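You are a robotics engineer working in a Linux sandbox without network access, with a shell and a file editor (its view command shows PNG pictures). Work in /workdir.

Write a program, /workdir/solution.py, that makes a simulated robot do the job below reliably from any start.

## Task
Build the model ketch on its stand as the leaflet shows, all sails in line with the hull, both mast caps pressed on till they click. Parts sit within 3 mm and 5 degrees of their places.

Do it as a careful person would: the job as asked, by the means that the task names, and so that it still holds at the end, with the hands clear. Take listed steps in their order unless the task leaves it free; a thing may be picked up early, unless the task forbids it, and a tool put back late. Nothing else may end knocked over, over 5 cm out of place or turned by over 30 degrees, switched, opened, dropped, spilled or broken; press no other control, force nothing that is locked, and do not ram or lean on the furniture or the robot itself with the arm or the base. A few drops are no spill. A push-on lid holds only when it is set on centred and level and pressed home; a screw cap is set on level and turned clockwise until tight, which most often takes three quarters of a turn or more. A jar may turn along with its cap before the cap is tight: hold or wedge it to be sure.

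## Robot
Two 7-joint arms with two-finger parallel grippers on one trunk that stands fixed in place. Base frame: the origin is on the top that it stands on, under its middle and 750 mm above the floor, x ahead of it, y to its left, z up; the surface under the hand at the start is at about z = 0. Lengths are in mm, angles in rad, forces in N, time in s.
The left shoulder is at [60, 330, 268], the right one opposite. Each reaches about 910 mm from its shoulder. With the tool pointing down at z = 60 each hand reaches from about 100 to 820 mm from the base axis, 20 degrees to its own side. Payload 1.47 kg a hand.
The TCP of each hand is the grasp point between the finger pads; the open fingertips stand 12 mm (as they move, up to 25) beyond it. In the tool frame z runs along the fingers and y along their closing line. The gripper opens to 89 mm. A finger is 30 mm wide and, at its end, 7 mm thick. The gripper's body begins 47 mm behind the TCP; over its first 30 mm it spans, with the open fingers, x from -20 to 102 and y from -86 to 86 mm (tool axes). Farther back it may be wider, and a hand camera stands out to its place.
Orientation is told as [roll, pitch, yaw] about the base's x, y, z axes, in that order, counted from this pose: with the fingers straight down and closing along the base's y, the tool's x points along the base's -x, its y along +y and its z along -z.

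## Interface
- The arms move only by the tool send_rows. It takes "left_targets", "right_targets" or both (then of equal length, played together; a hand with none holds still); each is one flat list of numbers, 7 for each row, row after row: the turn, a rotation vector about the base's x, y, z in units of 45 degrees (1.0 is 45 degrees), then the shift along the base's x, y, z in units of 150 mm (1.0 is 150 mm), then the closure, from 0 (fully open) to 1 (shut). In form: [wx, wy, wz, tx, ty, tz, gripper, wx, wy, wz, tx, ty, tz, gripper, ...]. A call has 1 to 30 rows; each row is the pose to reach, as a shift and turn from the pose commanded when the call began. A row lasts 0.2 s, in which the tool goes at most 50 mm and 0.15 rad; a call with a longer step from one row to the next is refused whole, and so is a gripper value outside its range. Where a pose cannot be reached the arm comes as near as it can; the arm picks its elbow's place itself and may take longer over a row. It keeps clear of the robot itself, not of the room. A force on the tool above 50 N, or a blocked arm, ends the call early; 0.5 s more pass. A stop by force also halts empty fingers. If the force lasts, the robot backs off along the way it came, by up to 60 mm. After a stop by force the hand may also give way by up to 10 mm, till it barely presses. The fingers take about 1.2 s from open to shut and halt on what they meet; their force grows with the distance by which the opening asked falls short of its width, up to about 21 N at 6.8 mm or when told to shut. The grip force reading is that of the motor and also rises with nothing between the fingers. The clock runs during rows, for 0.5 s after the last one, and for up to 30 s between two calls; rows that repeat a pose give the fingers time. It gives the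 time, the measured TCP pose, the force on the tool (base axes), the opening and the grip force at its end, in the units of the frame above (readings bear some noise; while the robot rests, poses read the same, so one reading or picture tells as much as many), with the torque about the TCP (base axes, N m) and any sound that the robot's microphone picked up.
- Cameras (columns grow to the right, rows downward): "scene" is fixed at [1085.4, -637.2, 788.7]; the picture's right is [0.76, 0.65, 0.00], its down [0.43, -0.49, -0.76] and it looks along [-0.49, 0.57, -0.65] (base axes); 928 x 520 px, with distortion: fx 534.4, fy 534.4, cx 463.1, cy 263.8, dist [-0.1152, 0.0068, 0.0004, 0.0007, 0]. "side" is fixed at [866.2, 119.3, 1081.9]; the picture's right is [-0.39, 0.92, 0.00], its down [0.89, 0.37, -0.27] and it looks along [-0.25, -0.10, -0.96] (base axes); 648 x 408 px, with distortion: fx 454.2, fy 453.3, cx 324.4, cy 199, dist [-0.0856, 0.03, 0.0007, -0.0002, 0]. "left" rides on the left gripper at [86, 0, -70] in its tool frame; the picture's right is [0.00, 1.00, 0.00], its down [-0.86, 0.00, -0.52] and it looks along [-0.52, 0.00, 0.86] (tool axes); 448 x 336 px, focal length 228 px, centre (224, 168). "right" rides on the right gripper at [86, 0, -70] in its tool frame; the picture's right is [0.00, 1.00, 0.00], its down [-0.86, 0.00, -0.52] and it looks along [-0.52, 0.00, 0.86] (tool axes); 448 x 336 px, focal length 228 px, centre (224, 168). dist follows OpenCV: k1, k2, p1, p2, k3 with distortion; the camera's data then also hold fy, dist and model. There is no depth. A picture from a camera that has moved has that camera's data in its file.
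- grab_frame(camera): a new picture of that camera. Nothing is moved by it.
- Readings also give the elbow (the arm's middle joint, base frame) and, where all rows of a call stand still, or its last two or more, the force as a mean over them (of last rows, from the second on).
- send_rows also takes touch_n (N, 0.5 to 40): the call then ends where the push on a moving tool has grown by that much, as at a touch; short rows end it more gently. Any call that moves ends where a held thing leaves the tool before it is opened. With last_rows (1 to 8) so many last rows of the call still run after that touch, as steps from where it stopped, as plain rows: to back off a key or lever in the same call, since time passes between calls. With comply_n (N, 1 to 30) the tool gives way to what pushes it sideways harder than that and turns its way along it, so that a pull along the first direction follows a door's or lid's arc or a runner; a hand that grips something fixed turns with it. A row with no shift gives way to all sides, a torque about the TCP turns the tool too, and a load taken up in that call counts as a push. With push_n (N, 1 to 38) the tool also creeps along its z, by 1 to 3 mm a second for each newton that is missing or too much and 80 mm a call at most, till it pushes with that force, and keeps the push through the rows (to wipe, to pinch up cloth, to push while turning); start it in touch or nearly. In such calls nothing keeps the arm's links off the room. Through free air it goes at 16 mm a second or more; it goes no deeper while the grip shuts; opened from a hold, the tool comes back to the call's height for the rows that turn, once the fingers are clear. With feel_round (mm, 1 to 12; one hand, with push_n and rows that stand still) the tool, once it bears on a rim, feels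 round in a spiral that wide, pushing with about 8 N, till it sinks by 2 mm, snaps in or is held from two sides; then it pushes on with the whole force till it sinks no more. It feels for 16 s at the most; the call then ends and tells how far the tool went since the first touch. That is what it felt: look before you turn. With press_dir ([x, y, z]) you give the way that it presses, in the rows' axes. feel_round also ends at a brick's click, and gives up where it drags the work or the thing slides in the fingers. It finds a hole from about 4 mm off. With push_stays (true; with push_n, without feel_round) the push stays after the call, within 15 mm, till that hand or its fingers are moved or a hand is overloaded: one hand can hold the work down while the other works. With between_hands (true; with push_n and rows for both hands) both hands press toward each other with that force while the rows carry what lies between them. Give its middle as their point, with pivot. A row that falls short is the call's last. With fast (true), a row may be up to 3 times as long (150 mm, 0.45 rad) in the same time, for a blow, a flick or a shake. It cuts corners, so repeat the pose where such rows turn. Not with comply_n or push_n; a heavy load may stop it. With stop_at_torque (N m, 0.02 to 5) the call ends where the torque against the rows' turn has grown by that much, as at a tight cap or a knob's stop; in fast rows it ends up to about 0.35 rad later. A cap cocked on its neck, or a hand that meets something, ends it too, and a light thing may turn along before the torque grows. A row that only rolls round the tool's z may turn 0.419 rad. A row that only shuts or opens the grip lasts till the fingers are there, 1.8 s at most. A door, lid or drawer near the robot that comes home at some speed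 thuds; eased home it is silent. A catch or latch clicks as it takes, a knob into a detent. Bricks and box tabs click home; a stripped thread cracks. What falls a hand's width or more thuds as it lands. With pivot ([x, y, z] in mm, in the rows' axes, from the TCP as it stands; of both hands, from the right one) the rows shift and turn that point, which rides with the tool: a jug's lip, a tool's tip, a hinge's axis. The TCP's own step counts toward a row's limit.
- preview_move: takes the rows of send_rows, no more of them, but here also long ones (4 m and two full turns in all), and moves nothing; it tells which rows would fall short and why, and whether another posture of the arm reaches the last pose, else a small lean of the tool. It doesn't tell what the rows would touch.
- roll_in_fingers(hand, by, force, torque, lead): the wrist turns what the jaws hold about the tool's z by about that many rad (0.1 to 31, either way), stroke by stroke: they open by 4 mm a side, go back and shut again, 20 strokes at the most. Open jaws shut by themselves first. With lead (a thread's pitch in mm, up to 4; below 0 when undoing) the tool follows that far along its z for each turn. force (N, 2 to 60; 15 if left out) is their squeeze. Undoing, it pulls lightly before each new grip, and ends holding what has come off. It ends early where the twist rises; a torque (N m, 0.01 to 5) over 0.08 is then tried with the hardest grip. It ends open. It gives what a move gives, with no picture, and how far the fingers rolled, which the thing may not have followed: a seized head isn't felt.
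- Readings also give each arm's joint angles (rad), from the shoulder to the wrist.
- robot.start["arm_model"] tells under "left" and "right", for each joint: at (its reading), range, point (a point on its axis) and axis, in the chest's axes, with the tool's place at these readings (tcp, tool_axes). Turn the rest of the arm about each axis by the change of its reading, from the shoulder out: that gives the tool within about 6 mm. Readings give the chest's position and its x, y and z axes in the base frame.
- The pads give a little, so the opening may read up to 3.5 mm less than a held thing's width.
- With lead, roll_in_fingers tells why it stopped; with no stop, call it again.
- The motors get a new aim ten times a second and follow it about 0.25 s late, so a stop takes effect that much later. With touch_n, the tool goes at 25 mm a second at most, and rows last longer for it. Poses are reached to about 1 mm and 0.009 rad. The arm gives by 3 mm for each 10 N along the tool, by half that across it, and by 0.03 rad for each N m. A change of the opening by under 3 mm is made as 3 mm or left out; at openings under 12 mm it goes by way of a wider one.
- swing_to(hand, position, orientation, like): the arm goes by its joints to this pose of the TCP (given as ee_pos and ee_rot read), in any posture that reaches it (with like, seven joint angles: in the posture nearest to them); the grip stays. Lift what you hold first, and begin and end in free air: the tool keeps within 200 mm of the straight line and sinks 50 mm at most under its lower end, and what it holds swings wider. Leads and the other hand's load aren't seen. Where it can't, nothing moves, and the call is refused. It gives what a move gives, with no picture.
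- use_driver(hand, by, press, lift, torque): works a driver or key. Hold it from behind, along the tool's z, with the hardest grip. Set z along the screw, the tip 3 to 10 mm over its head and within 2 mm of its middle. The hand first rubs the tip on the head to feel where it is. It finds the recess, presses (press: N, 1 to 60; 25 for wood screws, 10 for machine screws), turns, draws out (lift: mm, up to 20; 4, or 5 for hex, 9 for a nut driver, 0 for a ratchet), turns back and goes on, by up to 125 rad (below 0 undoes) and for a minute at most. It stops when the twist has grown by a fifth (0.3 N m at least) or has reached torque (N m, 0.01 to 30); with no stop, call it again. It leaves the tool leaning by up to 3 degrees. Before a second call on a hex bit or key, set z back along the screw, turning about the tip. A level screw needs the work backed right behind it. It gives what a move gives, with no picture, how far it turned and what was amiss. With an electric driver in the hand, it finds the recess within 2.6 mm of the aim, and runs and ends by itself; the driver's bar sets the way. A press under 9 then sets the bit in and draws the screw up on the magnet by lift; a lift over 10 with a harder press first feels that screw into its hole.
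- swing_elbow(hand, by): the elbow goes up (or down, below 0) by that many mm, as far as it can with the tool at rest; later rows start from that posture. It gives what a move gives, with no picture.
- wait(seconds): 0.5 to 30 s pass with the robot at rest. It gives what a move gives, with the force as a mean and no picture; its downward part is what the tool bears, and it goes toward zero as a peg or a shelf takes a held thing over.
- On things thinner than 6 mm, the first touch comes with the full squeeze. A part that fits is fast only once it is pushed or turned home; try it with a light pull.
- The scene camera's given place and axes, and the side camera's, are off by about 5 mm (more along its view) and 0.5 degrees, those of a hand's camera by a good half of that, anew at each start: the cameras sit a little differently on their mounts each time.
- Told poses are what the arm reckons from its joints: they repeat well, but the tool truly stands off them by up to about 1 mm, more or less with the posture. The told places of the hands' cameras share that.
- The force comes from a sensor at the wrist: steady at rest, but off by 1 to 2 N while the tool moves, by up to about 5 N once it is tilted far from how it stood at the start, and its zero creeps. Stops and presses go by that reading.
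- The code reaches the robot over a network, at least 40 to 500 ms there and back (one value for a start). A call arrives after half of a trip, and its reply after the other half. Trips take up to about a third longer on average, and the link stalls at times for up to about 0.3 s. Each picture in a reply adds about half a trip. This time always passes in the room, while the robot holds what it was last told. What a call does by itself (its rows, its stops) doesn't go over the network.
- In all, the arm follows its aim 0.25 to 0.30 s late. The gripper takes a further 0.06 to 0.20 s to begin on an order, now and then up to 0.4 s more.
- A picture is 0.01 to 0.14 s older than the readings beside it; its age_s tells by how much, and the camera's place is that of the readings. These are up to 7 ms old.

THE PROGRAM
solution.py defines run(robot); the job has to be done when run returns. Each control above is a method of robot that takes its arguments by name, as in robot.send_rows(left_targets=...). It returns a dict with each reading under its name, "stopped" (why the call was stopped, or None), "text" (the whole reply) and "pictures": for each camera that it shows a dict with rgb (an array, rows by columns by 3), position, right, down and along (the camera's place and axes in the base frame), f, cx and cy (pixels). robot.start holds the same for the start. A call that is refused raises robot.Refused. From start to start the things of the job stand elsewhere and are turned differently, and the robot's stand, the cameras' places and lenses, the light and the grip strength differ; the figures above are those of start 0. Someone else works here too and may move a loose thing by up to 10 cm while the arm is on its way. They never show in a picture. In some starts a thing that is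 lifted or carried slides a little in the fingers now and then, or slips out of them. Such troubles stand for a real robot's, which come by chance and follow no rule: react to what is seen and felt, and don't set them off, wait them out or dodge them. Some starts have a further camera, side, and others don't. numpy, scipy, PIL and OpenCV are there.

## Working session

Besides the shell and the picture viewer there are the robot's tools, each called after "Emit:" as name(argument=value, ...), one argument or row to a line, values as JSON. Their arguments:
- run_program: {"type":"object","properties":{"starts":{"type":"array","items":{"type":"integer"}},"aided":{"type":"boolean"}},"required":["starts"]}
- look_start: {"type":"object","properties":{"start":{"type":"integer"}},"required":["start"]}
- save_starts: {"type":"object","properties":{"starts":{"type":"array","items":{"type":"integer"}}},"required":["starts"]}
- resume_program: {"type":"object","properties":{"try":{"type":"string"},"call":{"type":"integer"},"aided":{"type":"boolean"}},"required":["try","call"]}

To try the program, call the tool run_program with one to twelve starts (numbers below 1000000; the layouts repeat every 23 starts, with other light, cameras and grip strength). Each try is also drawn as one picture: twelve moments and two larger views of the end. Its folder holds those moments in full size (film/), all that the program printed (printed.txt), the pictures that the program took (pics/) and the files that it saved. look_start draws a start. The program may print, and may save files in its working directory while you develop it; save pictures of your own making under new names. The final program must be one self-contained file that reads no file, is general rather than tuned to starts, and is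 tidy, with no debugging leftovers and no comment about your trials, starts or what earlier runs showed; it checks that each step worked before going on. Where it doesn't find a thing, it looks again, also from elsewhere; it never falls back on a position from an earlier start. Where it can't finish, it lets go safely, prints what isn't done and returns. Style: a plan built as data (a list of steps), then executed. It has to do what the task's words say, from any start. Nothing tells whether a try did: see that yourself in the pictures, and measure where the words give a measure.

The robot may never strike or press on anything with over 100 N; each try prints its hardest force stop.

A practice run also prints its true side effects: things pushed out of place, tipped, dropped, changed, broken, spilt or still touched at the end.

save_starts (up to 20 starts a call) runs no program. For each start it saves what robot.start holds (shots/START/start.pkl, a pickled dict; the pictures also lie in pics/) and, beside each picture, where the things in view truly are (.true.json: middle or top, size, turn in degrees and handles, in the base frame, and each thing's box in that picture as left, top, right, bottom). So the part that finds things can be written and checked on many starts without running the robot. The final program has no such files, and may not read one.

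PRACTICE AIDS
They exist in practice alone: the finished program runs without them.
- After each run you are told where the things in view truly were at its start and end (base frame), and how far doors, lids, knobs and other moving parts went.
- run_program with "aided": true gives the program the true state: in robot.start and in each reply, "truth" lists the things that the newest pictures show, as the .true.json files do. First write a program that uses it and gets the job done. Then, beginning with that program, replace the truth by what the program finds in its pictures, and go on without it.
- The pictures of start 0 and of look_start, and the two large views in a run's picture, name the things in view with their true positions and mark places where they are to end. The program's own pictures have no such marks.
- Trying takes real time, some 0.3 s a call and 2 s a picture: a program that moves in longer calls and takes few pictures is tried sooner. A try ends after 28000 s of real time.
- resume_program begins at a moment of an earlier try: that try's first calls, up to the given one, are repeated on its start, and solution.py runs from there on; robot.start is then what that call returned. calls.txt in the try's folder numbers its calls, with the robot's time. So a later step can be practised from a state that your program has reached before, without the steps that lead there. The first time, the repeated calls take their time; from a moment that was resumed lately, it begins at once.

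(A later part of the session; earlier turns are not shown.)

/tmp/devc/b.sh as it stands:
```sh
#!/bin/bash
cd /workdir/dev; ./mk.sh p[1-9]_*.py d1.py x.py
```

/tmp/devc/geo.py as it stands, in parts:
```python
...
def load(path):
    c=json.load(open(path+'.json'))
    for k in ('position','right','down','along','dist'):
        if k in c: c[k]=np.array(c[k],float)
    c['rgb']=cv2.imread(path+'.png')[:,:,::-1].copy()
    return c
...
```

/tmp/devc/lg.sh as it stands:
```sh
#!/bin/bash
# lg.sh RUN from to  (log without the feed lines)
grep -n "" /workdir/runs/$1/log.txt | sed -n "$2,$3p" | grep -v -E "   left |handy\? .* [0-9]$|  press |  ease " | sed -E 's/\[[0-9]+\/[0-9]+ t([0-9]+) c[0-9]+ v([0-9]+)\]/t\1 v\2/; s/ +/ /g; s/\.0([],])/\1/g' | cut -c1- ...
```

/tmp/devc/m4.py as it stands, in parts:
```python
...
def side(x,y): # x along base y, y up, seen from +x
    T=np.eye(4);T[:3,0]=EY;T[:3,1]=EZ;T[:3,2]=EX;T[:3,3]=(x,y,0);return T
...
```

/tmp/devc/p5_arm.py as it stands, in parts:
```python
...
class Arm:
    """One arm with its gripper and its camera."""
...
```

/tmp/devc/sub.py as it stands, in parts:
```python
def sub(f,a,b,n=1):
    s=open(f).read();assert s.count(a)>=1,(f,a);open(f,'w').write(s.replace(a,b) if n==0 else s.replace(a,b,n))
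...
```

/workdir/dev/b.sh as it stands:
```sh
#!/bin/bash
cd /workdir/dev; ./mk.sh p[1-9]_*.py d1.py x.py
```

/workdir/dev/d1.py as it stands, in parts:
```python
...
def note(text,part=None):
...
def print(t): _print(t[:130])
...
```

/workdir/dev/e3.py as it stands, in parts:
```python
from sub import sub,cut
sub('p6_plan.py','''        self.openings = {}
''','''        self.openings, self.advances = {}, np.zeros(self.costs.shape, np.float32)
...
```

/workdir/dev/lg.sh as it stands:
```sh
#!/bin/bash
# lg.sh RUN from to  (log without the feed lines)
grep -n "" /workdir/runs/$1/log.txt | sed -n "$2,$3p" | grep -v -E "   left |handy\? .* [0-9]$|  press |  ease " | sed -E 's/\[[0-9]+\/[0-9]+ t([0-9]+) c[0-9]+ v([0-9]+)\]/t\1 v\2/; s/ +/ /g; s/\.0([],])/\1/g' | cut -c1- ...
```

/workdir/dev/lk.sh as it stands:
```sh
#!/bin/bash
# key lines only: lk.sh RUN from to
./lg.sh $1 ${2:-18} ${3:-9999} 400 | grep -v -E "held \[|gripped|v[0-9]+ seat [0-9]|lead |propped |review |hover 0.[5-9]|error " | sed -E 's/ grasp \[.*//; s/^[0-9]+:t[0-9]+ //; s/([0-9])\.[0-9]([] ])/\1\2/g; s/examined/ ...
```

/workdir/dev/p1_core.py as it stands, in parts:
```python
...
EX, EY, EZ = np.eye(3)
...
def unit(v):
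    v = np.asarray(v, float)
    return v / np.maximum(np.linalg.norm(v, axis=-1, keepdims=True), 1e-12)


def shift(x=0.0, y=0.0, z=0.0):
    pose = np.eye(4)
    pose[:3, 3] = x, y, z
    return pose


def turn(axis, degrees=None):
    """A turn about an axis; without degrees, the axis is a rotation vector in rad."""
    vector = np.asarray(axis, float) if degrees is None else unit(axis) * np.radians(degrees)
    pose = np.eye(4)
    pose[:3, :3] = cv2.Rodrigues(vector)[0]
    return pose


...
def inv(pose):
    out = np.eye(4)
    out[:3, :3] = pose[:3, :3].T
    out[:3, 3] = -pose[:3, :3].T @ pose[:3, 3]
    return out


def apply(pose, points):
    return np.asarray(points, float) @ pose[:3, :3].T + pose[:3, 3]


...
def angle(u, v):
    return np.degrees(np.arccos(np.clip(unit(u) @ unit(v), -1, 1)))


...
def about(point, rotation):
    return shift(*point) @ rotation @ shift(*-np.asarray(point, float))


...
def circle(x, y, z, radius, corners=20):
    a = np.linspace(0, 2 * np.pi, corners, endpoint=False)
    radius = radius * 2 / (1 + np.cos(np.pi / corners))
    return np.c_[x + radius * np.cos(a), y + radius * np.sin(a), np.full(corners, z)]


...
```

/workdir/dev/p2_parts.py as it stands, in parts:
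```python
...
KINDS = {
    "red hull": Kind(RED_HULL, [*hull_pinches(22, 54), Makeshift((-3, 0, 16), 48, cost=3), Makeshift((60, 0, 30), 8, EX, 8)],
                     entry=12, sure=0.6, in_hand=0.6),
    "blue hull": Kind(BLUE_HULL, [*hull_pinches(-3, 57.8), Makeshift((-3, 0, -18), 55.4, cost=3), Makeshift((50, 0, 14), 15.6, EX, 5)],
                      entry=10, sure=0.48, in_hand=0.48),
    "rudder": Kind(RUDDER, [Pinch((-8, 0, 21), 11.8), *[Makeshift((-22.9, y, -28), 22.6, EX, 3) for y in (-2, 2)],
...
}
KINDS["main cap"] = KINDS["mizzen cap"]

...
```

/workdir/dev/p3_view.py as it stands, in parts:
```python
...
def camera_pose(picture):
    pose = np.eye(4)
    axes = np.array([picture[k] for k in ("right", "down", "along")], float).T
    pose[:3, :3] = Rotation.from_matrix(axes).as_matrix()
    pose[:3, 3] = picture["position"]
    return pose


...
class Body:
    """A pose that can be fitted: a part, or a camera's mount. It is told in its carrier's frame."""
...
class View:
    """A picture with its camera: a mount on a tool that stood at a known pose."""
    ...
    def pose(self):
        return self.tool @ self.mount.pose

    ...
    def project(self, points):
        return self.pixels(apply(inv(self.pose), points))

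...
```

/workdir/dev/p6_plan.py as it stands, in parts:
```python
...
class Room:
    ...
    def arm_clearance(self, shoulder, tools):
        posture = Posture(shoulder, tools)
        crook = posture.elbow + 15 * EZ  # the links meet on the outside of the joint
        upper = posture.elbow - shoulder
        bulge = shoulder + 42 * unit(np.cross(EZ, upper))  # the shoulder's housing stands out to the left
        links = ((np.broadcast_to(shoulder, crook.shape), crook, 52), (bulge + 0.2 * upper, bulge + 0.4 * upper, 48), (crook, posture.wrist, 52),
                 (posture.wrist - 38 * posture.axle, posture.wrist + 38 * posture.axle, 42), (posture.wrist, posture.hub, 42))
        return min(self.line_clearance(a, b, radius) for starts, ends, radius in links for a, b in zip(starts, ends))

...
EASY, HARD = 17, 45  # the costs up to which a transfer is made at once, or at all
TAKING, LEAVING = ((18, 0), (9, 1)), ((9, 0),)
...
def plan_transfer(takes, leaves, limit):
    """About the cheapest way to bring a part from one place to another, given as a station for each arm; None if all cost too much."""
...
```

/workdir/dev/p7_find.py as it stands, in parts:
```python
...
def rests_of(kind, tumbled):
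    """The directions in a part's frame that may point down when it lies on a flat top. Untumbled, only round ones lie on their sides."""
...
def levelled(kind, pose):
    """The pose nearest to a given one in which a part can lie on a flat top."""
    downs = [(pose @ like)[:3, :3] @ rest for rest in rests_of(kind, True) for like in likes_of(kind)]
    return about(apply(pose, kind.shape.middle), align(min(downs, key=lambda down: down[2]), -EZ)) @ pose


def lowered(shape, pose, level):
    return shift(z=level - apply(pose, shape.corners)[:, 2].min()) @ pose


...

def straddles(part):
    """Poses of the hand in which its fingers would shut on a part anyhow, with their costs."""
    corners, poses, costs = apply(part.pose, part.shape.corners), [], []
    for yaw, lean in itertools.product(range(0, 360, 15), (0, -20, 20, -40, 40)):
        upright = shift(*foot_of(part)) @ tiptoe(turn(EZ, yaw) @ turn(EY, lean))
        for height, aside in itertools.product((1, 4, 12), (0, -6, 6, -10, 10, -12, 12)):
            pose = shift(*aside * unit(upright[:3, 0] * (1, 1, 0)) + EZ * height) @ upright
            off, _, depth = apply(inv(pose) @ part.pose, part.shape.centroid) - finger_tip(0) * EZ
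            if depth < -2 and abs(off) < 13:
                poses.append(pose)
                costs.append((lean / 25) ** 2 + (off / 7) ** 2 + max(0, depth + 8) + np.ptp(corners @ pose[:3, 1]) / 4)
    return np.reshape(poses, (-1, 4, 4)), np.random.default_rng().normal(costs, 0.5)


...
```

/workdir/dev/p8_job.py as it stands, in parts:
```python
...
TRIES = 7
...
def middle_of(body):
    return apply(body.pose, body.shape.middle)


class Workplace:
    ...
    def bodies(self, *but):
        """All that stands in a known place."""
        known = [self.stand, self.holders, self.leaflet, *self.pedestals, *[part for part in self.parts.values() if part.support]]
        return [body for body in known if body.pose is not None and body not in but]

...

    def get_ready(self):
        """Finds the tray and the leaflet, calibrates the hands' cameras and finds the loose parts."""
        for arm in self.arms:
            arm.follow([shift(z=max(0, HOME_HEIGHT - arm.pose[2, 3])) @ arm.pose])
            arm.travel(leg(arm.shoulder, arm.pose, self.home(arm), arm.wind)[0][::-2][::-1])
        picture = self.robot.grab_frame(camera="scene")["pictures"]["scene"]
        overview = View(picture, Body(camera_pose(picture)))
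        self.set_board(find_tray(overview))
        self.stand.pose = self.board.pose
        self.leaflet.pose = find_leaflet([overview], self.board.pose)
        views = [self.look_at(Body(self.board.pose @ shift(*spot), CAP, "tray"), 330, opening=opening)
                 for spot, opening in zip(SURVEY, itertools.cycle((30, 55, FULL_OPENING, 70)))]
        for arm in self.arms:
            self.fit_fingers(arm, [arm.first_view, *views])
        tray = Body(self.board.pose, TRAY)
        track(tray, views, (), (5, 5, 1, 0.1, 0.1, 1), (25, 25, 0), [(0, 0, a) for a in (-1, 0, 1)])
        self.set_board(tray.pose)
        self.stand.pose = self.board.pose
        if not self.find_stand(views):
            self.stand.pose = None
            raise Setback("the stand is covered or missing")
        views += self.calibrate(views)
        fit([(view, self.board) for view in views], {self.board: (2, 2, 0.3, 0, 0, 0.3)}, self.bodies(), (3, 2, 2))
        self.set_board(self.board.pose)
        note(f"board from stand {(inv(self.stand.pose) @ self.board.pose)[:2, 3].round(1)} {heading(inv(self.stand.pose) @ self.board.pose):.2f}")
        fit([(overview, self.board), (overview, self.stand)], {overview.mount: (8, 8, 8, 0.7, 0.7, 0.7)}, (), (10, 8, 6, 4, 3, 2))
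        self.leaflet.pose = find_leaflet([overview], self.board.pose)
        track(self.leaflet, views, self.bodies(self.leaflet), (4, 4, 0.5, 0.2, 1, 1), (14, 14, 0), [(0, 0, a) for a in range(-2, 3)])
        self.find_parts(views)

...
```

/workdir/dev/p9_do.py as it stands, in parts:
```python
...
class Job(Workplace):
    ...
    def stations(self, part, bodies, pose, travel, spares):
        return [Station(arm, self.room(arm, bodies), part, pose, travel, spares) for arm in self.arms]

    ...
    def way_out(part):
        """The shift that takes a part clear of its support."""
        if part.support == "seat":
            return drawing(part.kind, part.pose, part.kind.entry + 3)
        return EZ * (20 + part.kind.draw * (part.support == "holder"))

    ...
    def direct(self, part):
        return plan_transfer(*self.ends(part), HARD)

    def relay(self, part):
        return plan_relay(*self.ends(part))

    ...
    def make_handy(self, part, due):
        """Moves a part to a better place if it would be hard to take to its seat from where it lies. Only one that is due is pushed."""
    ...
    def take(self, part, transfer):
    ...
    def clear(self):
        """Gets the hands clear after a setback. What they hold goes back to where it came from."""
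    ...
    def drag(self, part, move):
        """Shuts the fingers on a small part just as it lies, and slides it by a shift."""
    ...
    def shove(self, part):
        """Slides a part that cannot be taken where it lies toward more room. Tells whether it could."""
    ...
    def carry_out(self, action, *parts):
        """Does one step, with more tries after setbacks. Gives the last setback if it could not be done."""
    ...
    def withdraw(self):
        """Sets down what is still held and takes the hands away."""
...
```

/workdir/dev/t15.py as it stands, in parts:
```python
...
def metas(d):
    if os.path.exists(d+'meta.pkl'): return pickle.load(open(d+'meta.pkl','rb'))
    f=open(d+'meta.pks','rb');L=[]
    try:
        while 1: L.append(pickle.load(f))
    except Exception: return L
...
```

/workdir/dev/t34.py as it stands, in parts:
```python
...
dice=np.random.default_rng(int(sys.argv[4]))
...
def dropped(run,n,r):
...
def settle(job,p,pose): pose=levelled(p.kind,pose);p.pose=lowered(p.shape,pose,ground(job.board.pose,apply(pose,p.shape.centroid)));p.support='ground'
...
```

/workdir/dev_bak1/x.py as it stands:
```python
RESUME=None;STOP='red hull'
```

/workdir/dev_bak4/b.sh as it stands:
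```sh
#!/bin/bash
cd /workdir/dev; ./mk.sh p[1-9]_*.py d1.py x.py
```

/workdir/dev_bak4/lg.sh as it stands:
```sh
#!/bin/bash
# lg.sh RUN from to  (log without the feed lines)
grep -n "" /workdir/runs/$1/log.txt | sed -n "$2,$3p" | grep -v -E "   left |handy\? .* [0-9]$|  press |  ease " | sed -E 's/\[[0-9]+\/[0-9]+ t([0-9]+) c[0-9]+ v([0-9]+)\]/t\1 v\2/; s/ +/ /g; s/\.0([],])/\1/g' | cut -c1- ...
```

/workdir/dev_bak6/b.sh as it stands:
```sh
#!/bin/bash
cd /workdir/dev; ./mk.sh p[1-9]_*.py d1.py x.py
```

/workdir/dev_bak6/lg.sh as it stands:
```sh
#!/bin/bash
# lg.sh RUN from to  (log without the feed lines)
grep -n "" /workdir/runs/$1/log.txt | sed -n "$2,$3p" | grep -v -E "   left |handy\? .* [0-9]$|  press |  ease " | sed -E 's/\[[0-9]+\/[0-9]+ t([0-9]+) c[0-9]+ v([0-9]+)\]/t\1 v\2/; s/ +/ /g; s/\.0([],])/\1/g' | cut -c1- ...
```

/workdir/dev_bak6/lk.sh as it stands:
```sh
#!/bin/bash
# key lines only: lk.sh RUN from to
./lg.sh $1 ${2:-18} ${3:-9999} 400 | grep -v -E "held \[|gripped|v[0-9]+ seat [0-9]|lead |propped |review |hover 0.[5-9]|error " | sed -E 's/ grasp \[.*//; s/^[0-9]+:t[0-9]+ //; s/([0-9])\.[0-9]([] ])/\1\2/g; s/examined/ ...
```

```bash
cd /workdir/dev; python - <<'E'
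from t15 import *
import glob
L=metas('/workdir/runs/038_start79/')
f=sorted(glob.glob('/workdir/runs/038_start79/pics/*_scene.png'));print(f)
ims=[]
for run in ('038_start78','038_start75'):
    f=sorted(glob.glob('/workdir/runs/%s/pics/*_scene.png'%run))[1]
    pic=json.load(open(f[:-3]+'json'));pic['rgb']=cv2.imread(f)[...,::-1].copy()
    v=View(pic,Body(camera_pose(pic)));im=pic['rgb'][...,::-1].copy()
    for y in (330,-330):
        for p in v.project(np.r_[circle(60,y,0,72,40),circle(60,y,170,58,40)]): cv2.circle(im,tuple(np.int32(p)),1,(0,0,255),-1)
    ims.append(im)
cv2.imwrite('/workdir/v/a.png',np.hstack(ims))
E
```

```text
Traceback (most recent call last):
  File "<stdin>", line 1, in <module>
  File "/workdir/dev/t15.py", line 1, in <module>
    from devlib import *
  File "/workdir/dev/devlib.py", line 8, in <module>
    if os.path.exists(f): exec(compile(open(f).read(),f,'exec'),globals())
                          ~~~~^^^^^^^^^^^^^^^^^^^^^^^^^^^^^^^^^^^^^^^^^^^^
  File "/workdir/dev/p2_parts.py", line 25, in <module>
    PEDESTAL = Shape(lathe(0, [(0, 72), (12, 72), (170, 58)], None, drawn=False), spacing=8)
  File "/workdir/dev/p1_core.py", line 186, in __init__
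    edges = np.concatenate([s.edges + start for s, start in drawn])
ValueError: need at least one array to concatenate
```

View /workdir/v/a.png

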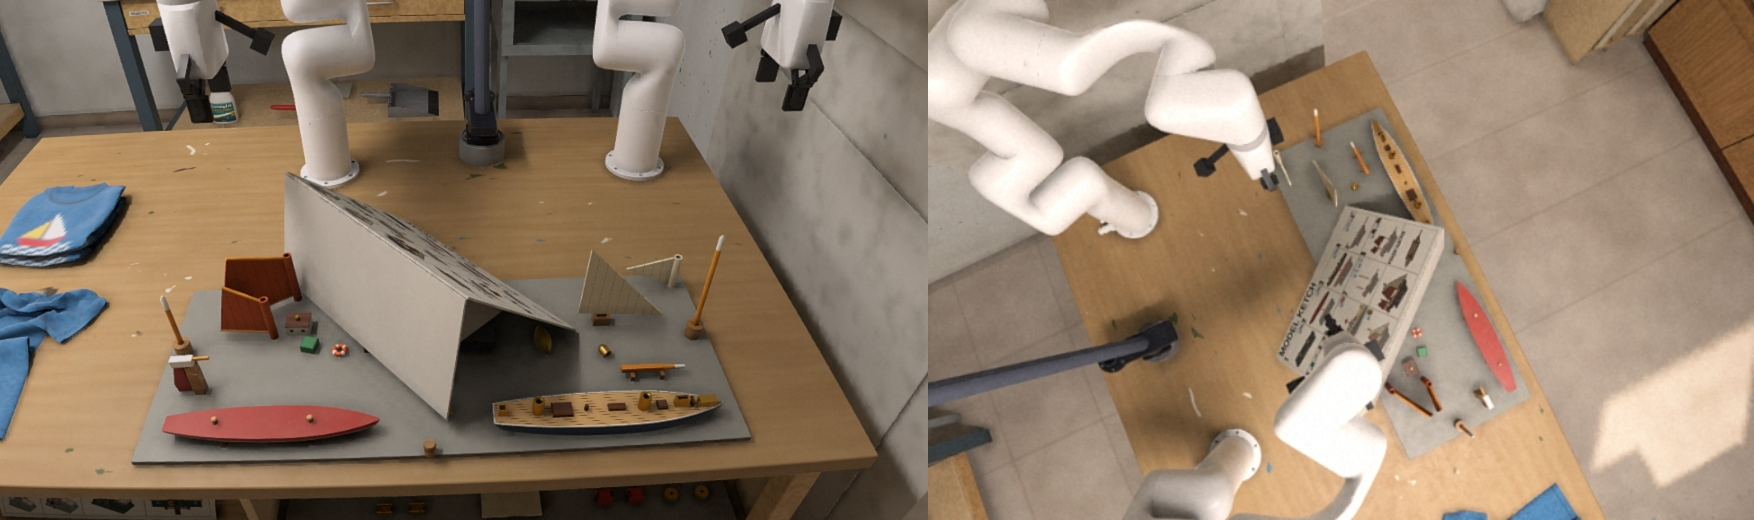

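```bash
cd /workdir/dev; sed -i 's/PEDESTAL = Shape(lathe(0, \[(0, 72), (12, 72), (170, 58)\], None, drawn=False), spacing=8)/PEDESTAL = Shape(lathe(0, [(0, 72), (12, 72), (170, 58)], None), spacing=10)/' p2_parts.py; python - <<'E'
from t15 import *
import glob
ims=[]
for run,box in (('038_start78',(250,0,720,210)),('038_start75',(600,200,928,450))):
    f=sorted(glob.glob('/workdir/runs/%s/pics/*_scene.png'%run))[1]
    pic=json.load(open(f[:-3]+'json'));pic['rgb']=cv2.imread(f)[...,::-1].copy()
    v=View(pic,Body(camera_pose(pic)));im=pic['rgb'][...,::-1].copy()
    for y in (330,-330):
        for p in v.project(np.r_[circle(60,y,0,72,40),circle(60,y,170,58,40)]): cv2.circle(im,tuple(map(int,p)),1,(0,0,255),-1)
    im=im[box[1]:box[3],box[0]:box[2]];ims.append(cv2.resize(im,(int(im.shape[1]*300/im.shape[0]),300)))
cv2.imwrite('/workdir/v/a.png',np.hstack(ims))
E
```

```text
(no output)
```

View /workdir/v/a.png

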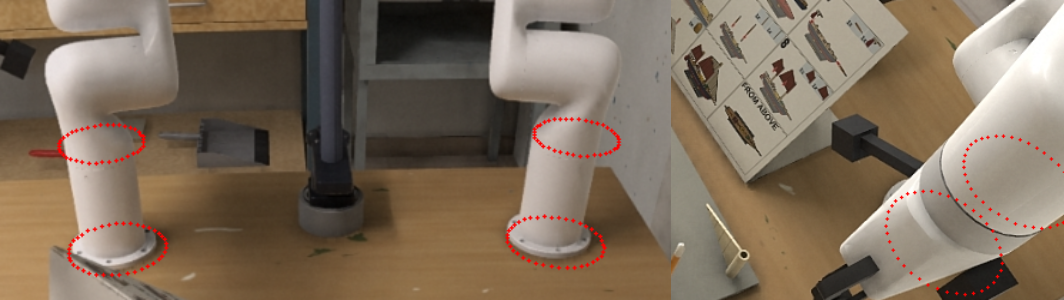

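```bash
cd /workdir/dev; python - <<'E'
from sub import sub,cut
sub('p6_plan.py',"bulge = shoulder + 42 * unit(np.cross(EZ, upper))  # the shoulder's housing stands out to the left","bulge = shoulder + 42 * np.sign(shoulder[1]) * unit(np.cross(upper, EZ))  # the shoulder's housing, on the inner side")
sub('p2_parts.py','[(0, 72), (12, 72), (170, 58)]','[(0, 67), (10, 67), (170, 56)]')
E
cat > t70.py <<'E'
import t15;_shove=t15.Job.shove
from t34 import *
Job.shove=_shove;Arm.grip=lambda s,o:None;Arm.back_off=lambda s:None
n=sys.argv[2]
for at in eval(sys.argv[3]):
    rs=rests_of(KINDS[n],True);r=rs[dice.integers(len(rs))]
    job,p=dropped(sys.argv[1],n,r);t0=time.time();steps=[]
    p.pose=shift(*np.subtract(at,middle_of(p)[:2]))@p.pose;settle(job,p,p.pose)
    def locate(part):
        if part.support is None: steps.append('S%s '%middle_of(p)[:2].round());settle(job,p,p.pose)
    job.locate=locate
    job.take=lambda part,t:steps.append('%s%.0f'%(t.arm.side[0],t.cost))
    def lay(arm,pose,*a): settle(job,p,pose);steps.append('>%.0f '%angle(pose[:3,2],EZ))
    job.lay=lay
    job.make_handy(p,True);locate(p);d=job.direct(p);R=None if d else job.relay(p)
    print(at,r.round(1),''.join(steps)+('d%.0f'%d.cost if d else 'R' if R else 'FAIL')+'(%ds)'%(time.time()-t0),flush=True)
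E
export OMP_NUM_THREADS=1 OPENBLAS_NUM_THREADS=1; (timeout 400 python t70.py 10 dinghy '[(197,-357),(197,-357),(170,-480),(250,-300),(300,-700)]' 1 > /tmp/a.txt 2>&1 &) ; timeout 400 python t70.py 10 hatch '[(197,357),(150,450),(260,330),(330,650),(700,680)]' 2; cat /tmp/a.txt
```

```text
(197, 357) [ 0. -1.  0.] r9>33 d5(4s)
(150, 450) [-0. -0. -1.] d12(1s)
(260, 330) [-0. -0. -1.] d5(1s)
(330, 650) [-0. -0. -1.] d13(0s)
(700, 680) [ 0. -1.  0.] FAIL(22s)
(197, -357) [ 0.  -0.4  0.9] R(27s)
(197, -357) [-0.   0.9  0.5] r16>33 d6(2s)
```

```bash
sleep 45; cat /tmp/a.txt
```

```text
(197, -357) [ 0.  -0.4  0.9] R(27s)
(197, -357) [-0.   0.9  0.5] r16>33 d6(2s)
(170, -480) [ 0.  -0.4  0.9] R(25s)
(250, -300) [-0.   0.9  0.5] R(19s)
(300, -700) [ 0.  1. -0.] r14>33 d6(2s)
```

```bash
cd /workdir/dev; grep -h "hand over" ../runs/03*/log.txt | sed 's/.*hand over//; s/ to .*//' | sort | uniq -c; grep -A12 "hand over \(dinghy\|cabin\|hatch\|cask\|lifebuoy\|m.* cap\)" ../runs/03*/log.txt | grep "hand over\|SETBACK\|gripped" | cut -c9-150 | head -20
```

```text
      1  dinghy
      4  foresail
      4  large sail
      1  rudder
      2  small sail
      6  topsail
032_start7/log.txt:[1369/256 t1166 c747 v137]   hand over dinghy to right at [382.   7. 442.] cost 4.1 grasp [ 0.   0.  27.9] z [ 0.  0. -1.]
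032_start7/log.txt-[1393/257 t1190 c765 v140]     gripped 23.5 force [-0.5 -0.2  1.5]
```

```bash
cd /workdir/dev; cat > xf.py <<'E'
# far drops and drags
LOST=3;TRIES=4
def set_down(job,p,spots,heads):
    job.locate(p);now=job.bodies(p)
    takes=job.stations(p,now,p.pose,job.way_out(p),TAKING)
    for spot in spots:
        for a in heads:
            m=middle_of(p);pose=shift(*np.subtract(spot,m[:2]))@about(m,turn(EZ,a))@levelled(p.kind,p.pose)
            pose=lowered(p.shape,pose,0)
            t=plan_transfer(takes,job.stations(p,now,pose,20*EZ,LEAVING),HARD)
            if t:
                job.take(p,t);job.lay(t.arm,pose@t.last,20*EZ,'ground');note('SET',p);return True
def _run(robot):
    job=Job(robot);job.carry_out('get_ready');dice=np.random.default_rng()
    for n,p in job.parts.items(): p.handy=n not in ('red hull','blue hull')
    for n in ('red hull','blue hull'): job.carry_out('fit',job.parts[n])
    try:
        p=job.parts['main cap'];tray=job.board.pose
        end=-405 if middle_of(p)[1]<tray[1,3] else 435
        if set_down(job,p,[apply(tray,(end+45*np.sign(end),y,0))[:2] for y in (30,-60)],dice.permutation(range(0,360,30))):
            job.locate(p);job.drag(p,-tray[:3,0]*np.sign(end)*20);job.locate(p)
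            gapv=abs(apply(inv(tray),middle_of(p))[0]-end)
            note('GAP %.1f'%gapv)
            poses,costs=straddles(p);poses=poses[np.abs(poses[:,:3,1]@tray[:3,0])<.3]
            g=dict(straddles=globals()['straddles']);globals()['straddles']=lambda q:(lambda a,c:(a,c+50*(np.abs(a[:,:3,1]@tray[:3,0])>.3)+20*(((a[:,:3,3]-middle_of(q))@tray[:3,0])*np.sign(end)<9)))(*g['straddles'](q))
            job.drag(p,-tray[:3,0]*np.sign(end)*(gapv-12));globals().update(g);job.locate(p)
            note('SHOVE');job.shove(p);job.locate(p)
    except Setback as e: note('SETBACK x %s'%e);job.clear()
    n=dice.choice(['dinghy','hatch','cask']);p=job.parts[n];back=p.pose
    try:
        s=np.sign(middle_of(p)[1]);set_down(job,p,[(x,s*y) for x,y in ((190,420),(210,470),(240,500))],range(0,360,45))
        p.pose,p.support,p.handy=back,None,False
    except Setback as e: note('SETBACK x %s'%e);job.clear()
    print(n,job.carry_out('fit',p))
    job.withdraw()
E
cp xf.py x.py; ./b.sh
```

```text
(no output)
```

Emit:
run_program(
  starts=[70,72,73],
  aided=true,
)

```text
start 70: the program ran to its end; ended at 893 s after 579 calls; force stops 0; side effects: none; picture: runs/039_start70/film.png
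truly, at the start (base frame, mm): red lower hull middle [725.0, -280.0, 28.0], turned 90.0 degrees; blue upper hull middle [725.0, 180.0, 34.0], turned 90.0 degrees; rudder middle [650.0, -402.0, 49.0], turned 90.0 degrees; bowsprit middle [650.0, 259.0, 25.0], turned -82.0 degrees; deck cabin middle [618.0, -312.0, 25.0], turned -87.0 degrees; lifebuoy middle [707.0, -103.0, 15.0], turned -119.0 degrees; water cask middle [656.0, -201.0, 21.0], turned -142.0 degrees; dinghy middle [780.0, -77.0, 14.0], turned 98.0 degrees; fore hatch middle [600.0, 125.0, 18.0], turned -138.0 degrees; long mast middle [575.0, 345.0, 109.0], turned 90.0 degrees; short mast middle [575.0, -445.0, 71.0], turned 90.0 degrees; large sail middle [460.0, -346.0, 75.0], turned 90.0 degrees; topsail middle [460.0, 306.0, 42.0], turned 90.0 degrees; small sail middle [545.0, -349.0, 63.0], turned 90.0 degrees; foresail middle [540.0, 238.0, 84.0], turned 90.0 degrees; mast cap middle [666.0, 136.0, 18.0], turned 44.0 degrees
truly, at the end (base frame, mm): red lower hull middle [550.0, -59.0, 58.0], turned 90.0 degrees; blue upper hull middle [550.0, -59.0, 88.0], turned 90.0 degrees; rudder middle [650.0, -402.0, 49.0], turned 90.0 degrees; bowsprit middle [650.0, 260.0, 25.0], turned -30.0 degrees; deck cabin middle [618.0, -312.0, 25.0], turned -87.0 degrees; lifebuoy middle [707.0, -103.0, 15.0], turned -119.0 degrees; water cask middle [656.0, -201.0, 21.0], turned -142.0 degrees; dinghy middle [780.0, -77.0, 14.0], turned 97.0 degrees; fore hatch middle [550.0, 12.0, 94.0], turned 90.0 degrees; long mast middle [575.0, 345.0, 109.0], turned 90.0 degrees; short mast middle [575.0, -445.0, 71.0], turned 90.0 degrees; large sail middle [460.0, -346.0, 75.0], turned 90.0 degrees; topsail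 middle [460.0, 306.0, 41.0], turned 90.0 degrees; small sail middle [545.0, -349.0, 62.0], turned 90.0 degrees; foresail middle [540.0, 239.0, 84.0], turned 90.0 degrees; mast cap middle [666.0, 136.0, 18.0], turned 44.0 degrees
[396/93 t707 c455 v77] SETBACK x the arm falls short
Traceback (most recent call last):
  File "solution.py", line 2752, in run
    try: _run(Spy(robot))
         ~~~~^^^^^^^^^^^^

start 72: the program ran to its end; ended at 3187 s after 1793 calls; force stops 0; side effects: none; picture: runs/039_start72/film.png
truly, at the start (base frame, mm): red lower hull middle [725.0, -380.0, 28.0], turned 90.0 degrees; blue upper hull middle [760.0, 197.0, 34.0], turned 88.0 degrees; rudder middle [650.0, -502.0, 49.0], turned 90.0 degrees; bowsprit middle [650.0, 159.0, 25.0], turned -92.0 degrees; deck cabin middle [604.0, -370.0, 25.0], turned -78.0 degrees; lifebuoy middle [722.0, -202.0, 15.0], turned 163.0 degrees; water cask middle [756.0, -64.0, 21.0], turned 1.0 degrees; dinghy middle [761.0, -136.0, 19.0], turned 165.0 degrees; fore hatch middle [675.0, -154.0, 18.0], turned -110.0 degrees; long mast middle [575.0, 245.0, 109.0], turned 90.0 degrees; short mast middle [575.0, -545.0, 71.0], turned 90.0 degrees; large sail middle [460.0, -446.0, 75.0], turned 90.0 degrees; topsail middle [460.0, 206.0, 42.0], turned 90.0 degrees; small sail middle [545.0, -449.0, 63.0], turned 90.0 degrees; foresail middle [540.0, 138.0, 84.0], turned 90.0 degrees; mast cap middle [689.0, 51.0, 18.0], turned -27.0 degrees
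truly, at the end (base frame, mm): red lower hull middle [550.0, -160.0, 58.0], turned 90.0 degrees; blue upper hull middle [550.0, -160.0, 88.0], turned 90.0 degrees; rudder middle [650.0, -502.0, 49.0], turned 90.0 degrees; bowsprit middle [650.0, 159.0, 25.0], turned -30.0 degrees; deck cabin middle [604.0, -370.0, 25.0], turned -78.0 degrees; lifebuoy middle [722.0, -202.0, 15.0], turned 163.0 degrees; water cask middle [550.0, -194.0, 97.0], turned -118.0 degrees; dinghy middle [761.0, -136.0, 19.0], turned 165.0 degrees; fore hatch middle [675.0, -154.0, 18.0], turned -110.0 degrees; long mast middle [575.0, 245.0, 109.0], turned 90.0 degrees; short mast middle [575.0, -545.0, 71.0], turned 90.0 degrees; large sail middle [460.0, -446.0, 75.0], turned 90.0 degrees; topsail middle [460.0, 206.0, 41.0], turned 90.0 degrees; small sail middle [545.0, -449.0, 62.0], turned 90.0 degrees; foresail middle [540.0, 139.0, 84.0], turned 90.0 degrees; mast cap middle [689.0, 51.0, 18.0], turned -27.0 degrees
[671/190 t1238 c764 v127] SETBACK no view of the table
[974/314 t1819 c1079 v180] SETBACK no view of the table
Traceback (most recent call last):
  File "solution.py", line 2752, in run
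    try: _run(Spy(robot))
         ~~~~^^^^^^^^^^^^

start 73: the program ran to its end; ended at 1981 s after 1109 calls; force stops 0; side effects: none; picture: runs/039_start73/film.png
truly, at the start (base frame, mm): red lower hull middle [625.0, -330.0, 28.0], turned 90.0 degrees; blue upper hull middle [625.0, 130.0, 34.0], turned 90.0 degrees; rudder middle [550.0, -452.0, 49.0], turned 90.0 degrees; bowsprit middle [550.0, 209.0, 25.0], turned -79.0 degrees; deck cabin middle [500.0, -443.0, 25.0], turned 177.0 degrees; lifebuoy middle [683.0, -279.0, 4.0], turned -70.0 degrees; water cask middle [560.0, -80.0, 21.0], turned 146.0 degrees; dinghy middle [510.0, -290.0, 19.0], turned 156.0 degrees; fore hatch middle [662.0, -65.0, 18.0], turned 121.0 degrees; long mast middle [475.0, 295.0, 109.0], turned 90.0 degrees; short mast middle [475.0, -495.0, 71.0], turned 90.0 degrees; large sail middle [360.0, -396.0, 75.0], turned 90.0 degrees; topsail middle [360.0, 256.0, 42.0], turned 90.0 degrees; small sail middle [445.0, -399.0, 63.0], turned 90.0 degrees; foresail middle [440.0, 188.0, 84.0], turned 90.0 degrees; mast cap middle [566.0, -272.0, 18.0], turned -1.0 degrees
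truly, at the end (base frame, mm): red lower hull middle [450.0, -109.0, 58.0], turned 90.0 degrees; blue upper hull middle [450.0, -109.0, 88.0], turned 90.0 degrees; rudder middle [550.0, -452.0, 49.0], turned 90.0 degrees; bowsprit middle [550.0, 210.0, 25.0], turned -29.0 degrees; deck cabin middle [500.0, -443.0, 25.0], turned 177.0 degrees; lifebuoy middle [683.0, -279.0, 4.0], turned -70.0 degrees; water cask middle [560.0, -80.0, 21.0], turned 146.0 degrees; dinghy middle [510.0, -290.0, 19.0], turned 156.0 degrees; fore hatch middle [451.0, -39.0, 94.0], turned 90.0 degrees; long mast middle [475.0, 295.0, 109.0], turned 90.0 degrees; short mast middle [475.0, -495.0, 71.0], turned 90.0 degrees; large sail middle [360.0, -396.0, 75.0], turned 90.0 degrees; topsail middle [360.0, 256.0, 41.0], turned 90.0 degrees; small sail middle [445.0, -399.0, 62.0], turned 90.0 degrees; foresail middle [440.0, 189.0, 84.0], turned 90.0 degrees; mast cap middle [452.0, -616.0, 7.0], turned 88.0 degrees
[555/108 t1115 c637 v111] SETBACK no view of the table
[683/138 t1423 c804 v148] SETBACK a move was refused: row 1 steps farther than a row can; nothing moved
Traceback (most recent call last):
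  File "solution.py", line 2752, in run
    try: _run(Spy(robot))
         ~~~~^^^^^^^^^^^^
```

```bash
cd /workdir/dev; tail -12 ../runs/039_start70/log.txt | cut -c1-150 | tail -5; for s in 70 72 73; do echo; ./lk.sh 039_start$s 42 400 175 | grep -v "hover\|fed" | head -48; grep "drag\|GAP\|SET " ../runs/039_start$s/log.txt | cut -c1-170; done
```

```text
    print(n,job.carry_out('fit',p))
    ~~~~~^^^^^^^^^^^^^^^^^^^^^^^^^^
TypeError: print() takes 1 positional argument but 2 were given

[505/112 t892 c579 v93] END rss 479 MB

v31 ex blue hull ground 2 0.59 (0.60) at [724 179 33] hd 90 tilt 0 TRUE [725, 181, 34] 90 0
v31 take blue hull left cost 0 tilt 7
v40 ex blue hull seat 2 0.63 (0.64) at [549 -60 87] hd 89 tilt 0 TRUE [550, -59, 88] 90 0
v42 ex main cap ground 2 0.59 (0.66) at [678. 363 17] hd 58 tilt 90 TRUE [666, 136, 18] 44 90
v42 take main cap left cost 6 tilt 0
v47 SET at [520. 414 7] hd 66 tilt 89 TRUE [666, 136, 18] 44 90
v49 ex main cap ground 2 0.57 (0.62) at [519 415 7] hd -59 tilt 89 TRUE [666, 136, 18] 44 90
v49 reach in left 7 tilt 0
v49 drag main cap by [ 0. -20. -0.] opening 20 at [519 415 7] hd -59 tilt 89 TRUE [666, 136, 18] 44 90
v54 search main cap 5 perch 0 [0.48, -0.09, -0.11, -0.17, -0.23, -0.33]
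v56 ex main cap ground 2 0.56 (0.58) at [517 398 7] hd -61 tilt 89 TRUE [666, 136, 18] 44 90
v56 GAP 28.4
v56 reach in left 9 tilt 0
v56 drag main cap by [ 0. -16. -0.] opening 21 at [517 398 7] hd -61 tilt 89 TRUE [666, 136, 18] 44 90
v59 search main cap 3 perch 0 [0.35, -0.26, -0.26, -0.3, -0.34, -0.39]
v61 ex main cap ground 2 0.58 (0.60) at [516 381 7] hd -65 tilt 89 TRUE [666, 136, 18] 44 90
v61 SHOVE
v61 reach in left 8 tilt 0
v61 drag main cap by [-85. 85. 0.] opening 21 at [516 381 7] hd -65 tilt 89 TRUE [666, 136, 18] 44 90
v63 search main cap 2 perch 0 [0.41, 0.13, 0.11, 0.08, 0.02, -0.36]
v65 ex main cap ground 2 0.56 (0.58) at [429 466 7] hd -66 tilt 90 TRUE [666, 136, 18] 44 90
v67 ex hatch ground 2 0.22 (0.32) at [600. 125 17] hd 42 tilt 0 TRUE [625, 52, 18] -138 0
v71 search hatch 4 perch 0 [0.57, -0.13, -0.41, -0.42, -0.53, -0.54]
v73 ex hatch ground 2 0.65 (0.66) at [624 52 18. ] hd 42 tilt 0 TRUE [625, 52, 18] -138 0
v73 take hatch right cost 25 tilt 15
v77 SETBACK x the arm falls short
v82 ex main cap ground 2 0.56 (0.61) at [429 466 7] hd -66 tilt 89 TRUE [666, 136, 18] 44 90
v82 handy? main cap 14
v84 ex hatch ground 2 0.68 (0.69) at [625 52 18] hd 42 tilt 0 TRUE [626, 52, 18] -138 0
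v84 take hatch left cost 4 tilt 0
v93 ex hatch seat 2 0.56 (0.58) at [549 11 93] hd 89 tilt 0 TRUE [550, 12, 94] 90 0
v93 Traceback (most recent call last):
128: File "solution.py", line 2752, in run
129: try: _run(Spy(robot))
130: ~~~~^^^^^^^^^^^^
131: File "solution.py", line 2789, in _run
132: print(n,job.carry_out('fit',p))
133: ~~~~~^^^^^^^^^^^^^^^^^^^^^^^^^^
134:TypeError: print() takes 1 positional argument but 2 were given
135:
v93 END rss 479 MB
[282/77 t429 c271 v47] SET at [520.  414.9   7.4] hd 66.0 tilt 89.7 TRUE [666.0, 136.0, 18.0] 44.0 90
[293/78 t464 c292 v49]   drag main cap by [  0. -20.  -0.] opening 20.4 at [519.9 415.1   7.6] hd -59.6 tilt 89.9 TRUE [666.0, 136.0, 18.0] 44.0 90
[313/82 t513 c327 v56] GAP 28.4
[319/82 t528 c335 v56]   drag main cap by [  0. -16.  -0.] opening 21.2 at [517.6 398.2   7.2] hd -61.7 tilt 89.7 TRUE [666.0, 136.0, 18.0] 44.0 90
[343/87 t583 c371 v61]   drag main cap by [-85.  85.   0.] opening 21.2 at [516.6 381.8   7.5] hd -65.9 tilt 89.6 TRUE [666.0, 136.0, 18.0] 44.0 90

v30 ex blue hull ground 2 0.56 (0.56) at [760 196 33] hd 87 tilt 0 TRUE [760, 197, 34] 88 0
v30 take blue hull left cost 3 tilt 7
v39 ex blue hull seat 2 0.63 (0.64) at [ 550 -161 87] hd 89 tilt 0 TRUE [550, -160, 88] 90 0
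v41 ex main cap ground 2 0.63 (0.64) at [624 138 18] hd -91 tilt 89 TRUE [689, 51, 18] -27 87
v41 take main cap left cost 6 tilt 0
v46 SET at [521. 314 7] hd -2 tilt 90 TRUE [689, 51, 18] -27 87
v48 ex main cap ground 2 0.51 (0.60) at [520 314 8. ] hd -92 tilt 89 TRUE [689, 51, 18] -27 87
v48 reach in left 6 tilt 0
v48 drag main cap by [ 0. -20. -0.] opening 20 at [520 314 8. ] hd -92 tilt 89 TRUE [689, 51, 18] -27 87
v52 search main cap 4 perch 0 [0.37, -0.13, -0.2, -0.2, -0.21, -0.22]
v54 ex main cap ground 2 0.54 (0.57) at [520 296. 7] hd -91 tilt 89 TRUE [689, 51, 18] -27 87
v54 GAP 26.1
v54 reach in left 8 tilt 0
v54 drag main cap by [ 0. -14. -0.] opening 18 at [520 296. 7] hd -91 tilt 89 TRUE [689, 51, 18] -27 87
v56 search main cap 2 perch 0 [0.38, -0.2, -0.22, -0.25, -0.25, -0.28]
v58 ex main cap ground 2 0.62 (0.67) at [518 281 7] hd -90 tilt 89 TRUE [689, 51, 18] -27 87
v58 SHOVE
v58 reach in left 9 tilt 0
v58 drag main cap by [ 0. 60. 0.] opening 18 at [518 281 7] hd -90 tilt 89 TRUE [689, 51, 18] -27 87
v62 search main cap 4 perch 0 [0.4, -0.07, -0.09, -0.09, -0.2, -0.22]
v64 ex main cap ground 2 0.55 (0.58) at [517. 341 7] hd -91 tilt 89 TRUE [689, 51, 18] -27 87
v66 ex cask ground 2 0.60 (0.62) at [756. -64 20] hd -0 tilt 0 TRUE [756, -64, 21] 1 0
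v66 take cask right cost 6 tilt 38
v71 SET at [ 189 -419 10] hd 138 tilt 0 TRUE [190, -420, 10] 169 0
v74 search cask 3 perch 0 [0.28, 0.19, 0.19, 0.14, 0.11, 0]
v79 ex cask ground 5 0.08 (0.10) at [800 33 7] hd 178 tilt 90 TRUE [190, -420, 10] 169 0
v84 ex cask ground 5 0.08 (0.10) at [ 799 -240 8. ] hd -88 tilt 89 TRUE [190, -420, 10] 169 0
v89 ex cask ground 5 0.08 (0.09) at [783 76. 7] hd -2 tilt 90 TRUE [190, -420, 10] 169 0
v101 search cask 12 perch 0 [0.11, 0.1, -0.01, -0.03, -0.13, -0.14]
v103 ex cask ground 2 0.09 (0.11) at [800 399 8. ] hd -86 tilt 90 TRUE [190, -420, 10] 169 0
v106 search cask 3 perch 76 [0.36, 0.31, 0.24, 0.21, 0.15, 0.08]
v110 ex cask ground 4 0.16 (0.28) at [ 552 -153 87] hd 175 tilt 86 TRUE [190, -420, 10] 169 0
v112 ex cask ground 2 0.14 (0.20) at [551 -97 94] hd 178 tilt 89 TRUE [190, -420, 10] 169 0
v114 ex cask ground 2 0.10 (0.12) at [ 562 -226. 95. ] hd -2 tilt 90 TRUE [190, -420, 10] 169 0
v119 search cask 5 perch 18 [-0.15, -0.15, -0.19, -0.2, -0.23, -0.27]
v127 SETBACK no view of the table
v132 search cask 3 perch 0 [0.25, 0.25, 0.18, 0.12, 0.09, -0.08]
v137 ex cask ground 5 0.04 (0.05) at [795 35 8. ] hd 177 tilt 90 TRUE [190, -420, 10] 169 0
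v139 ex cask ground 2 0.19 (0.20) at [785 85 17. ] hd 95 tilt 101 TRUE [190, -420, 10] 169 0
v144 ex cask ground 5 0.08 (0.10) at [ 799 -237 7] hd -87 tilt 89 TRUE [190, -420, 10] 169 0
v155 search cask 11 perch 0 [0.12, 0.07, 0.06, -0.06, -0.08, -0]
v160 ex cask ground 5 0.06 (0.07) at [799 283 8. ] hd -88 tilt 90 TRUE [190, -420, 10] 169 0
v163 search cask 3 perch 76 [0.26, 0.22, 0.2, 0.2, 0.19, 0.17]
v168 ex cask ground 5 0.18 (0.23) at [ 552 -152 88] hd 178 tilt 89 TRUE [190, -420, 10] 169 0
v172 search cask 4 perch 17 [-0.02, -0.23, -0.24, -0.26, -0.29, -0.35]
v180 SETBACK no view of the table
v185 search cask 3 perch 0 [0.22, 0.21, 0.2, 0.17, 0.12, 0.07]
v187 ex cask ground 2 0.22 (0.22) at [786 52 11] hd 109 tilt 99 TRUE [190, -420, 10] 169 0
[275/73 t420 c270 v46] SET at [521.  314.5   7.9] hd -2.2 tilt 90.1 TRUE [689.0, 51.0, 18.0] -27.0 87
[282/73 t442 c285 v48]   drag main cap by [  0. -20.  -0.] opening 20.4 at [520.6 314.3   8. ] hd -92.5 tilt 89.9 TRUE [689.0, 51.0, 18.0] -27.0 87
[302/77 t491 c322 v54] GAP 26.1
[305/77 t498 c326 v54]   drag main cap by [  0. -14.  -0.] opening 18.9 at [520.3 296.    7.8] hd -91.5 tilt 89.8 TRUE [689.0, 51.0, 18.0] -27.0 87
[325/81 t549 c358 v58]   drag main cap by [ 0. 60.  0.] opening 18.9 at [518.9 281.5   7.5] hd -90.6 tilt 89.8 TRUE [689.0, 51.0, 18.0] -27.0 87
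[383/87 t674 c445 v71] SET at [ 189.6 -419.7   10.5] hd 138.5 tilt 0.4 TRUE [190.0, -420.0, 10.0] 169.0 0

v30 ex blue hull ground 2 0.56 (0.57) at [625 128 33] hd 89 tilt 1 TRUE [625, 131, 34] 90 0
v30 take blue hull left cost 0 tilt 1
v39 ex blue hull seat 2 0.60 (0.60) at [ 449 -111 88] hd 89 tilt 0 TRUE [450, -109, 88] 90 0
v41 ex main cap ground 2 0.66 (0.68) at [ 566 -273. 18] hd 172 tilt 89 TRUE [566, -272, 18] -1 87
v41 take main cap right cost 5 tilt 0
v46 SET at [ 419 -565 7] hd 112 tilt 90 TRUE [420, -565, 7] 88 87
v48 ex main cap ground 2 0.52 (0.56) at [ 419 -565 7] hd -98 tilt 89 TRUE [420, -565, 7] 88 87
v48 reach in right 6 tilt 0
v48 drag main cap by [ 0. 20. 0.] opening 19 at [ 419 -565 7] hd -98 tilt 89 TRUE [419, -563, 8] 72 90
v53 search main cap 5 perch 0 [0.35, -0.07, -0.12, -0.24, -0.27, -0.38]
v55 ex main cap ground 2 0.51 (0.52) at [ 418 -543 7] hd -105 tilt 89 TRUE [419, -543, 7] 81 87
v55 GAP 22.8
v55 reach in right 9 tilt 0
v55 drag main cap by [ 0. 11. 0.] opening 20 at [ 418 -543 7] hd -105 tilt 89 TRUE [419, -543, 7] 82 87
v59 search main cap 4 perch 0 [0.39, 0, -0.03, -0.09, -0.22, -0.25]
v61 ex main cap ground 2 0.53 (0.54) at [ 417 -533. 7] hd -104 tilt 89 TRUE [418, -533, 7] 83 87
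v61 SHOVE
v61 reach in right 9 tilt 0
v61 drag main cap by [ 34. -83. 0.] opening 20 at [ 417 -533. 7] hd -104 tilt 89 TRUE [418, -532, 7] 78 89
v65 search main cap 4 perch 0 [0.41, 0.03, -0.2, -0.21, -0.26, -0.27]
v67 ex main cap ground 2 0.55 (0.56) at [ 451 -616. 7] hd -98 tilt 89 TRUE [452, -616, 7] 88 87
v69 ex hatch ground 2 0.61 (0.64) at [661 -65 18. ] hd 30 tilt 0 TRUE [662, -65, 18] 121 0
v69 take hatch right cost 11 tilt 30
v74 SET at [ 209 -470 7] hd 120 tilt 0 TRUE [209, -469, 7] -59 0
v79 search hatch 5 perch 0 [-0.05, -0.07, -0.33, -0.33, -0.33, -0.34]
v91 search hatch 12 perch 0 [0.03, -0.13, -0.13, -0.17, -0.24, -0.29]
v93 search hatch 2 perch 77 [0.06, -0.02, -0.2, -0.2, -0.23, -0.33]
v97 search hatch 4 perch 17 [-0.06, -0.1, -0.14, -0.15, -0.2, -0]
v111 SETBACK no view of the table
v117 search hatch 4 perch 0 [-0.29, -0.34, -0.36, -0.48, -0.5, -0]
v130 search hatch 13 perch 0 [0.01, -0.13, -0.15, -0.16, -0.2, -0.26]
v133 search hatch 3 perch 76 [-0.08, -0.08, -0.11, -0.11, -0.2, -0.41]
v137 search hatch 4 perch 17 [-0.12, -0.14, -0.19, -0.21, -0.25, -0]
v148 SETBACK a move was refused: row 1 steps farther than a row can; nothing moved
v153 search hatch 3 perch 0 [-0.05, -0.08, -0.23, -0.24, -0.26, -0.31]
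v166 search hatch 13 perch 0 [-0.1, -0.17, -0.2, -0.2, -0.27, -0.48]
v169 search hatch 3 perch 76 [-0.11, -0.2, -0.2, -0.24, -0.27, -0.37]
v172 search hatch 3 perch 17 [0.05, 0.03, -0.06, -0.18, -0.32, -0.51]
v192 search hatch 20 perch 0 [0.6, 0.03, -0.06, -0.14, -0.15, -0]
v194 ex hatch ground 2 0.64 (0.66) at [ 208 -469 7] hd 31 tilt 0 TRUE [209, -469, 7] -59 0
v194 handy? hatch 10
v196 ex main cap ground 2 0.56 (0.57) at [ 451 -615 7] hd -98 tilt 89 TRUE [452, -616, 7] 88 87
v196 handy? main cap 15
v198 ex hatch ground 2 0.64 (0.65) at [ 208 -469 7] hd 32 tilt 0 TRUE [209, -469, 7] -59 0
v198 take hatch right cost 9 tilt 30
v207 ex hatch seat 2 0.53 (0.57) at [450 -38 94. ] hd -90 tilt 1 TRUE [451, -39, 94] 90 0
v207 Traceback (most recent call last):
142: File "solution.py", line 2752, in run
[291/73 t486 c269 v46] SET at [ 419.5 -565.3    7.8] hd 112.5 tilt 90.1 TRUE [420.0, -565.0, 7.0] 88.0 87
[299/74 t510 c284 v48]   drag main cap by [ 0. 20.  0.] opening 19.2 at [ 419.2 -565.4    7.5] hd -98.8 tilt 89.7 TRUE [419.0, -563.0, 8.0] 72.0 90
[323/77 t570 c320 v55] GAP 22.8
[327/77 t584 c327 v55]   drag main cap by [ 0. 11.  0.] opening 20.3 at [ 418.3 -543.5    7.4] hd -105.8 tilt 89.7 TRUE [419.0, -543.0, 7.0] 82.0 87
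[356/85 t647 c361 v61]   drag main cap by [ 34. -83.   0.] opening 20.3 at [ 417.9 -533.     7.8] hd -104.2 tilt 89.7 TRUE [418.0, -532.0, 7.0] 78.0 89
[415/92 t768 c433 v74] SET at [ 209.5 -470.3    7.8] hd 120.8 tilt 0.0 TRUE [209.0, -469.0, 7.0] -59.0 0
```

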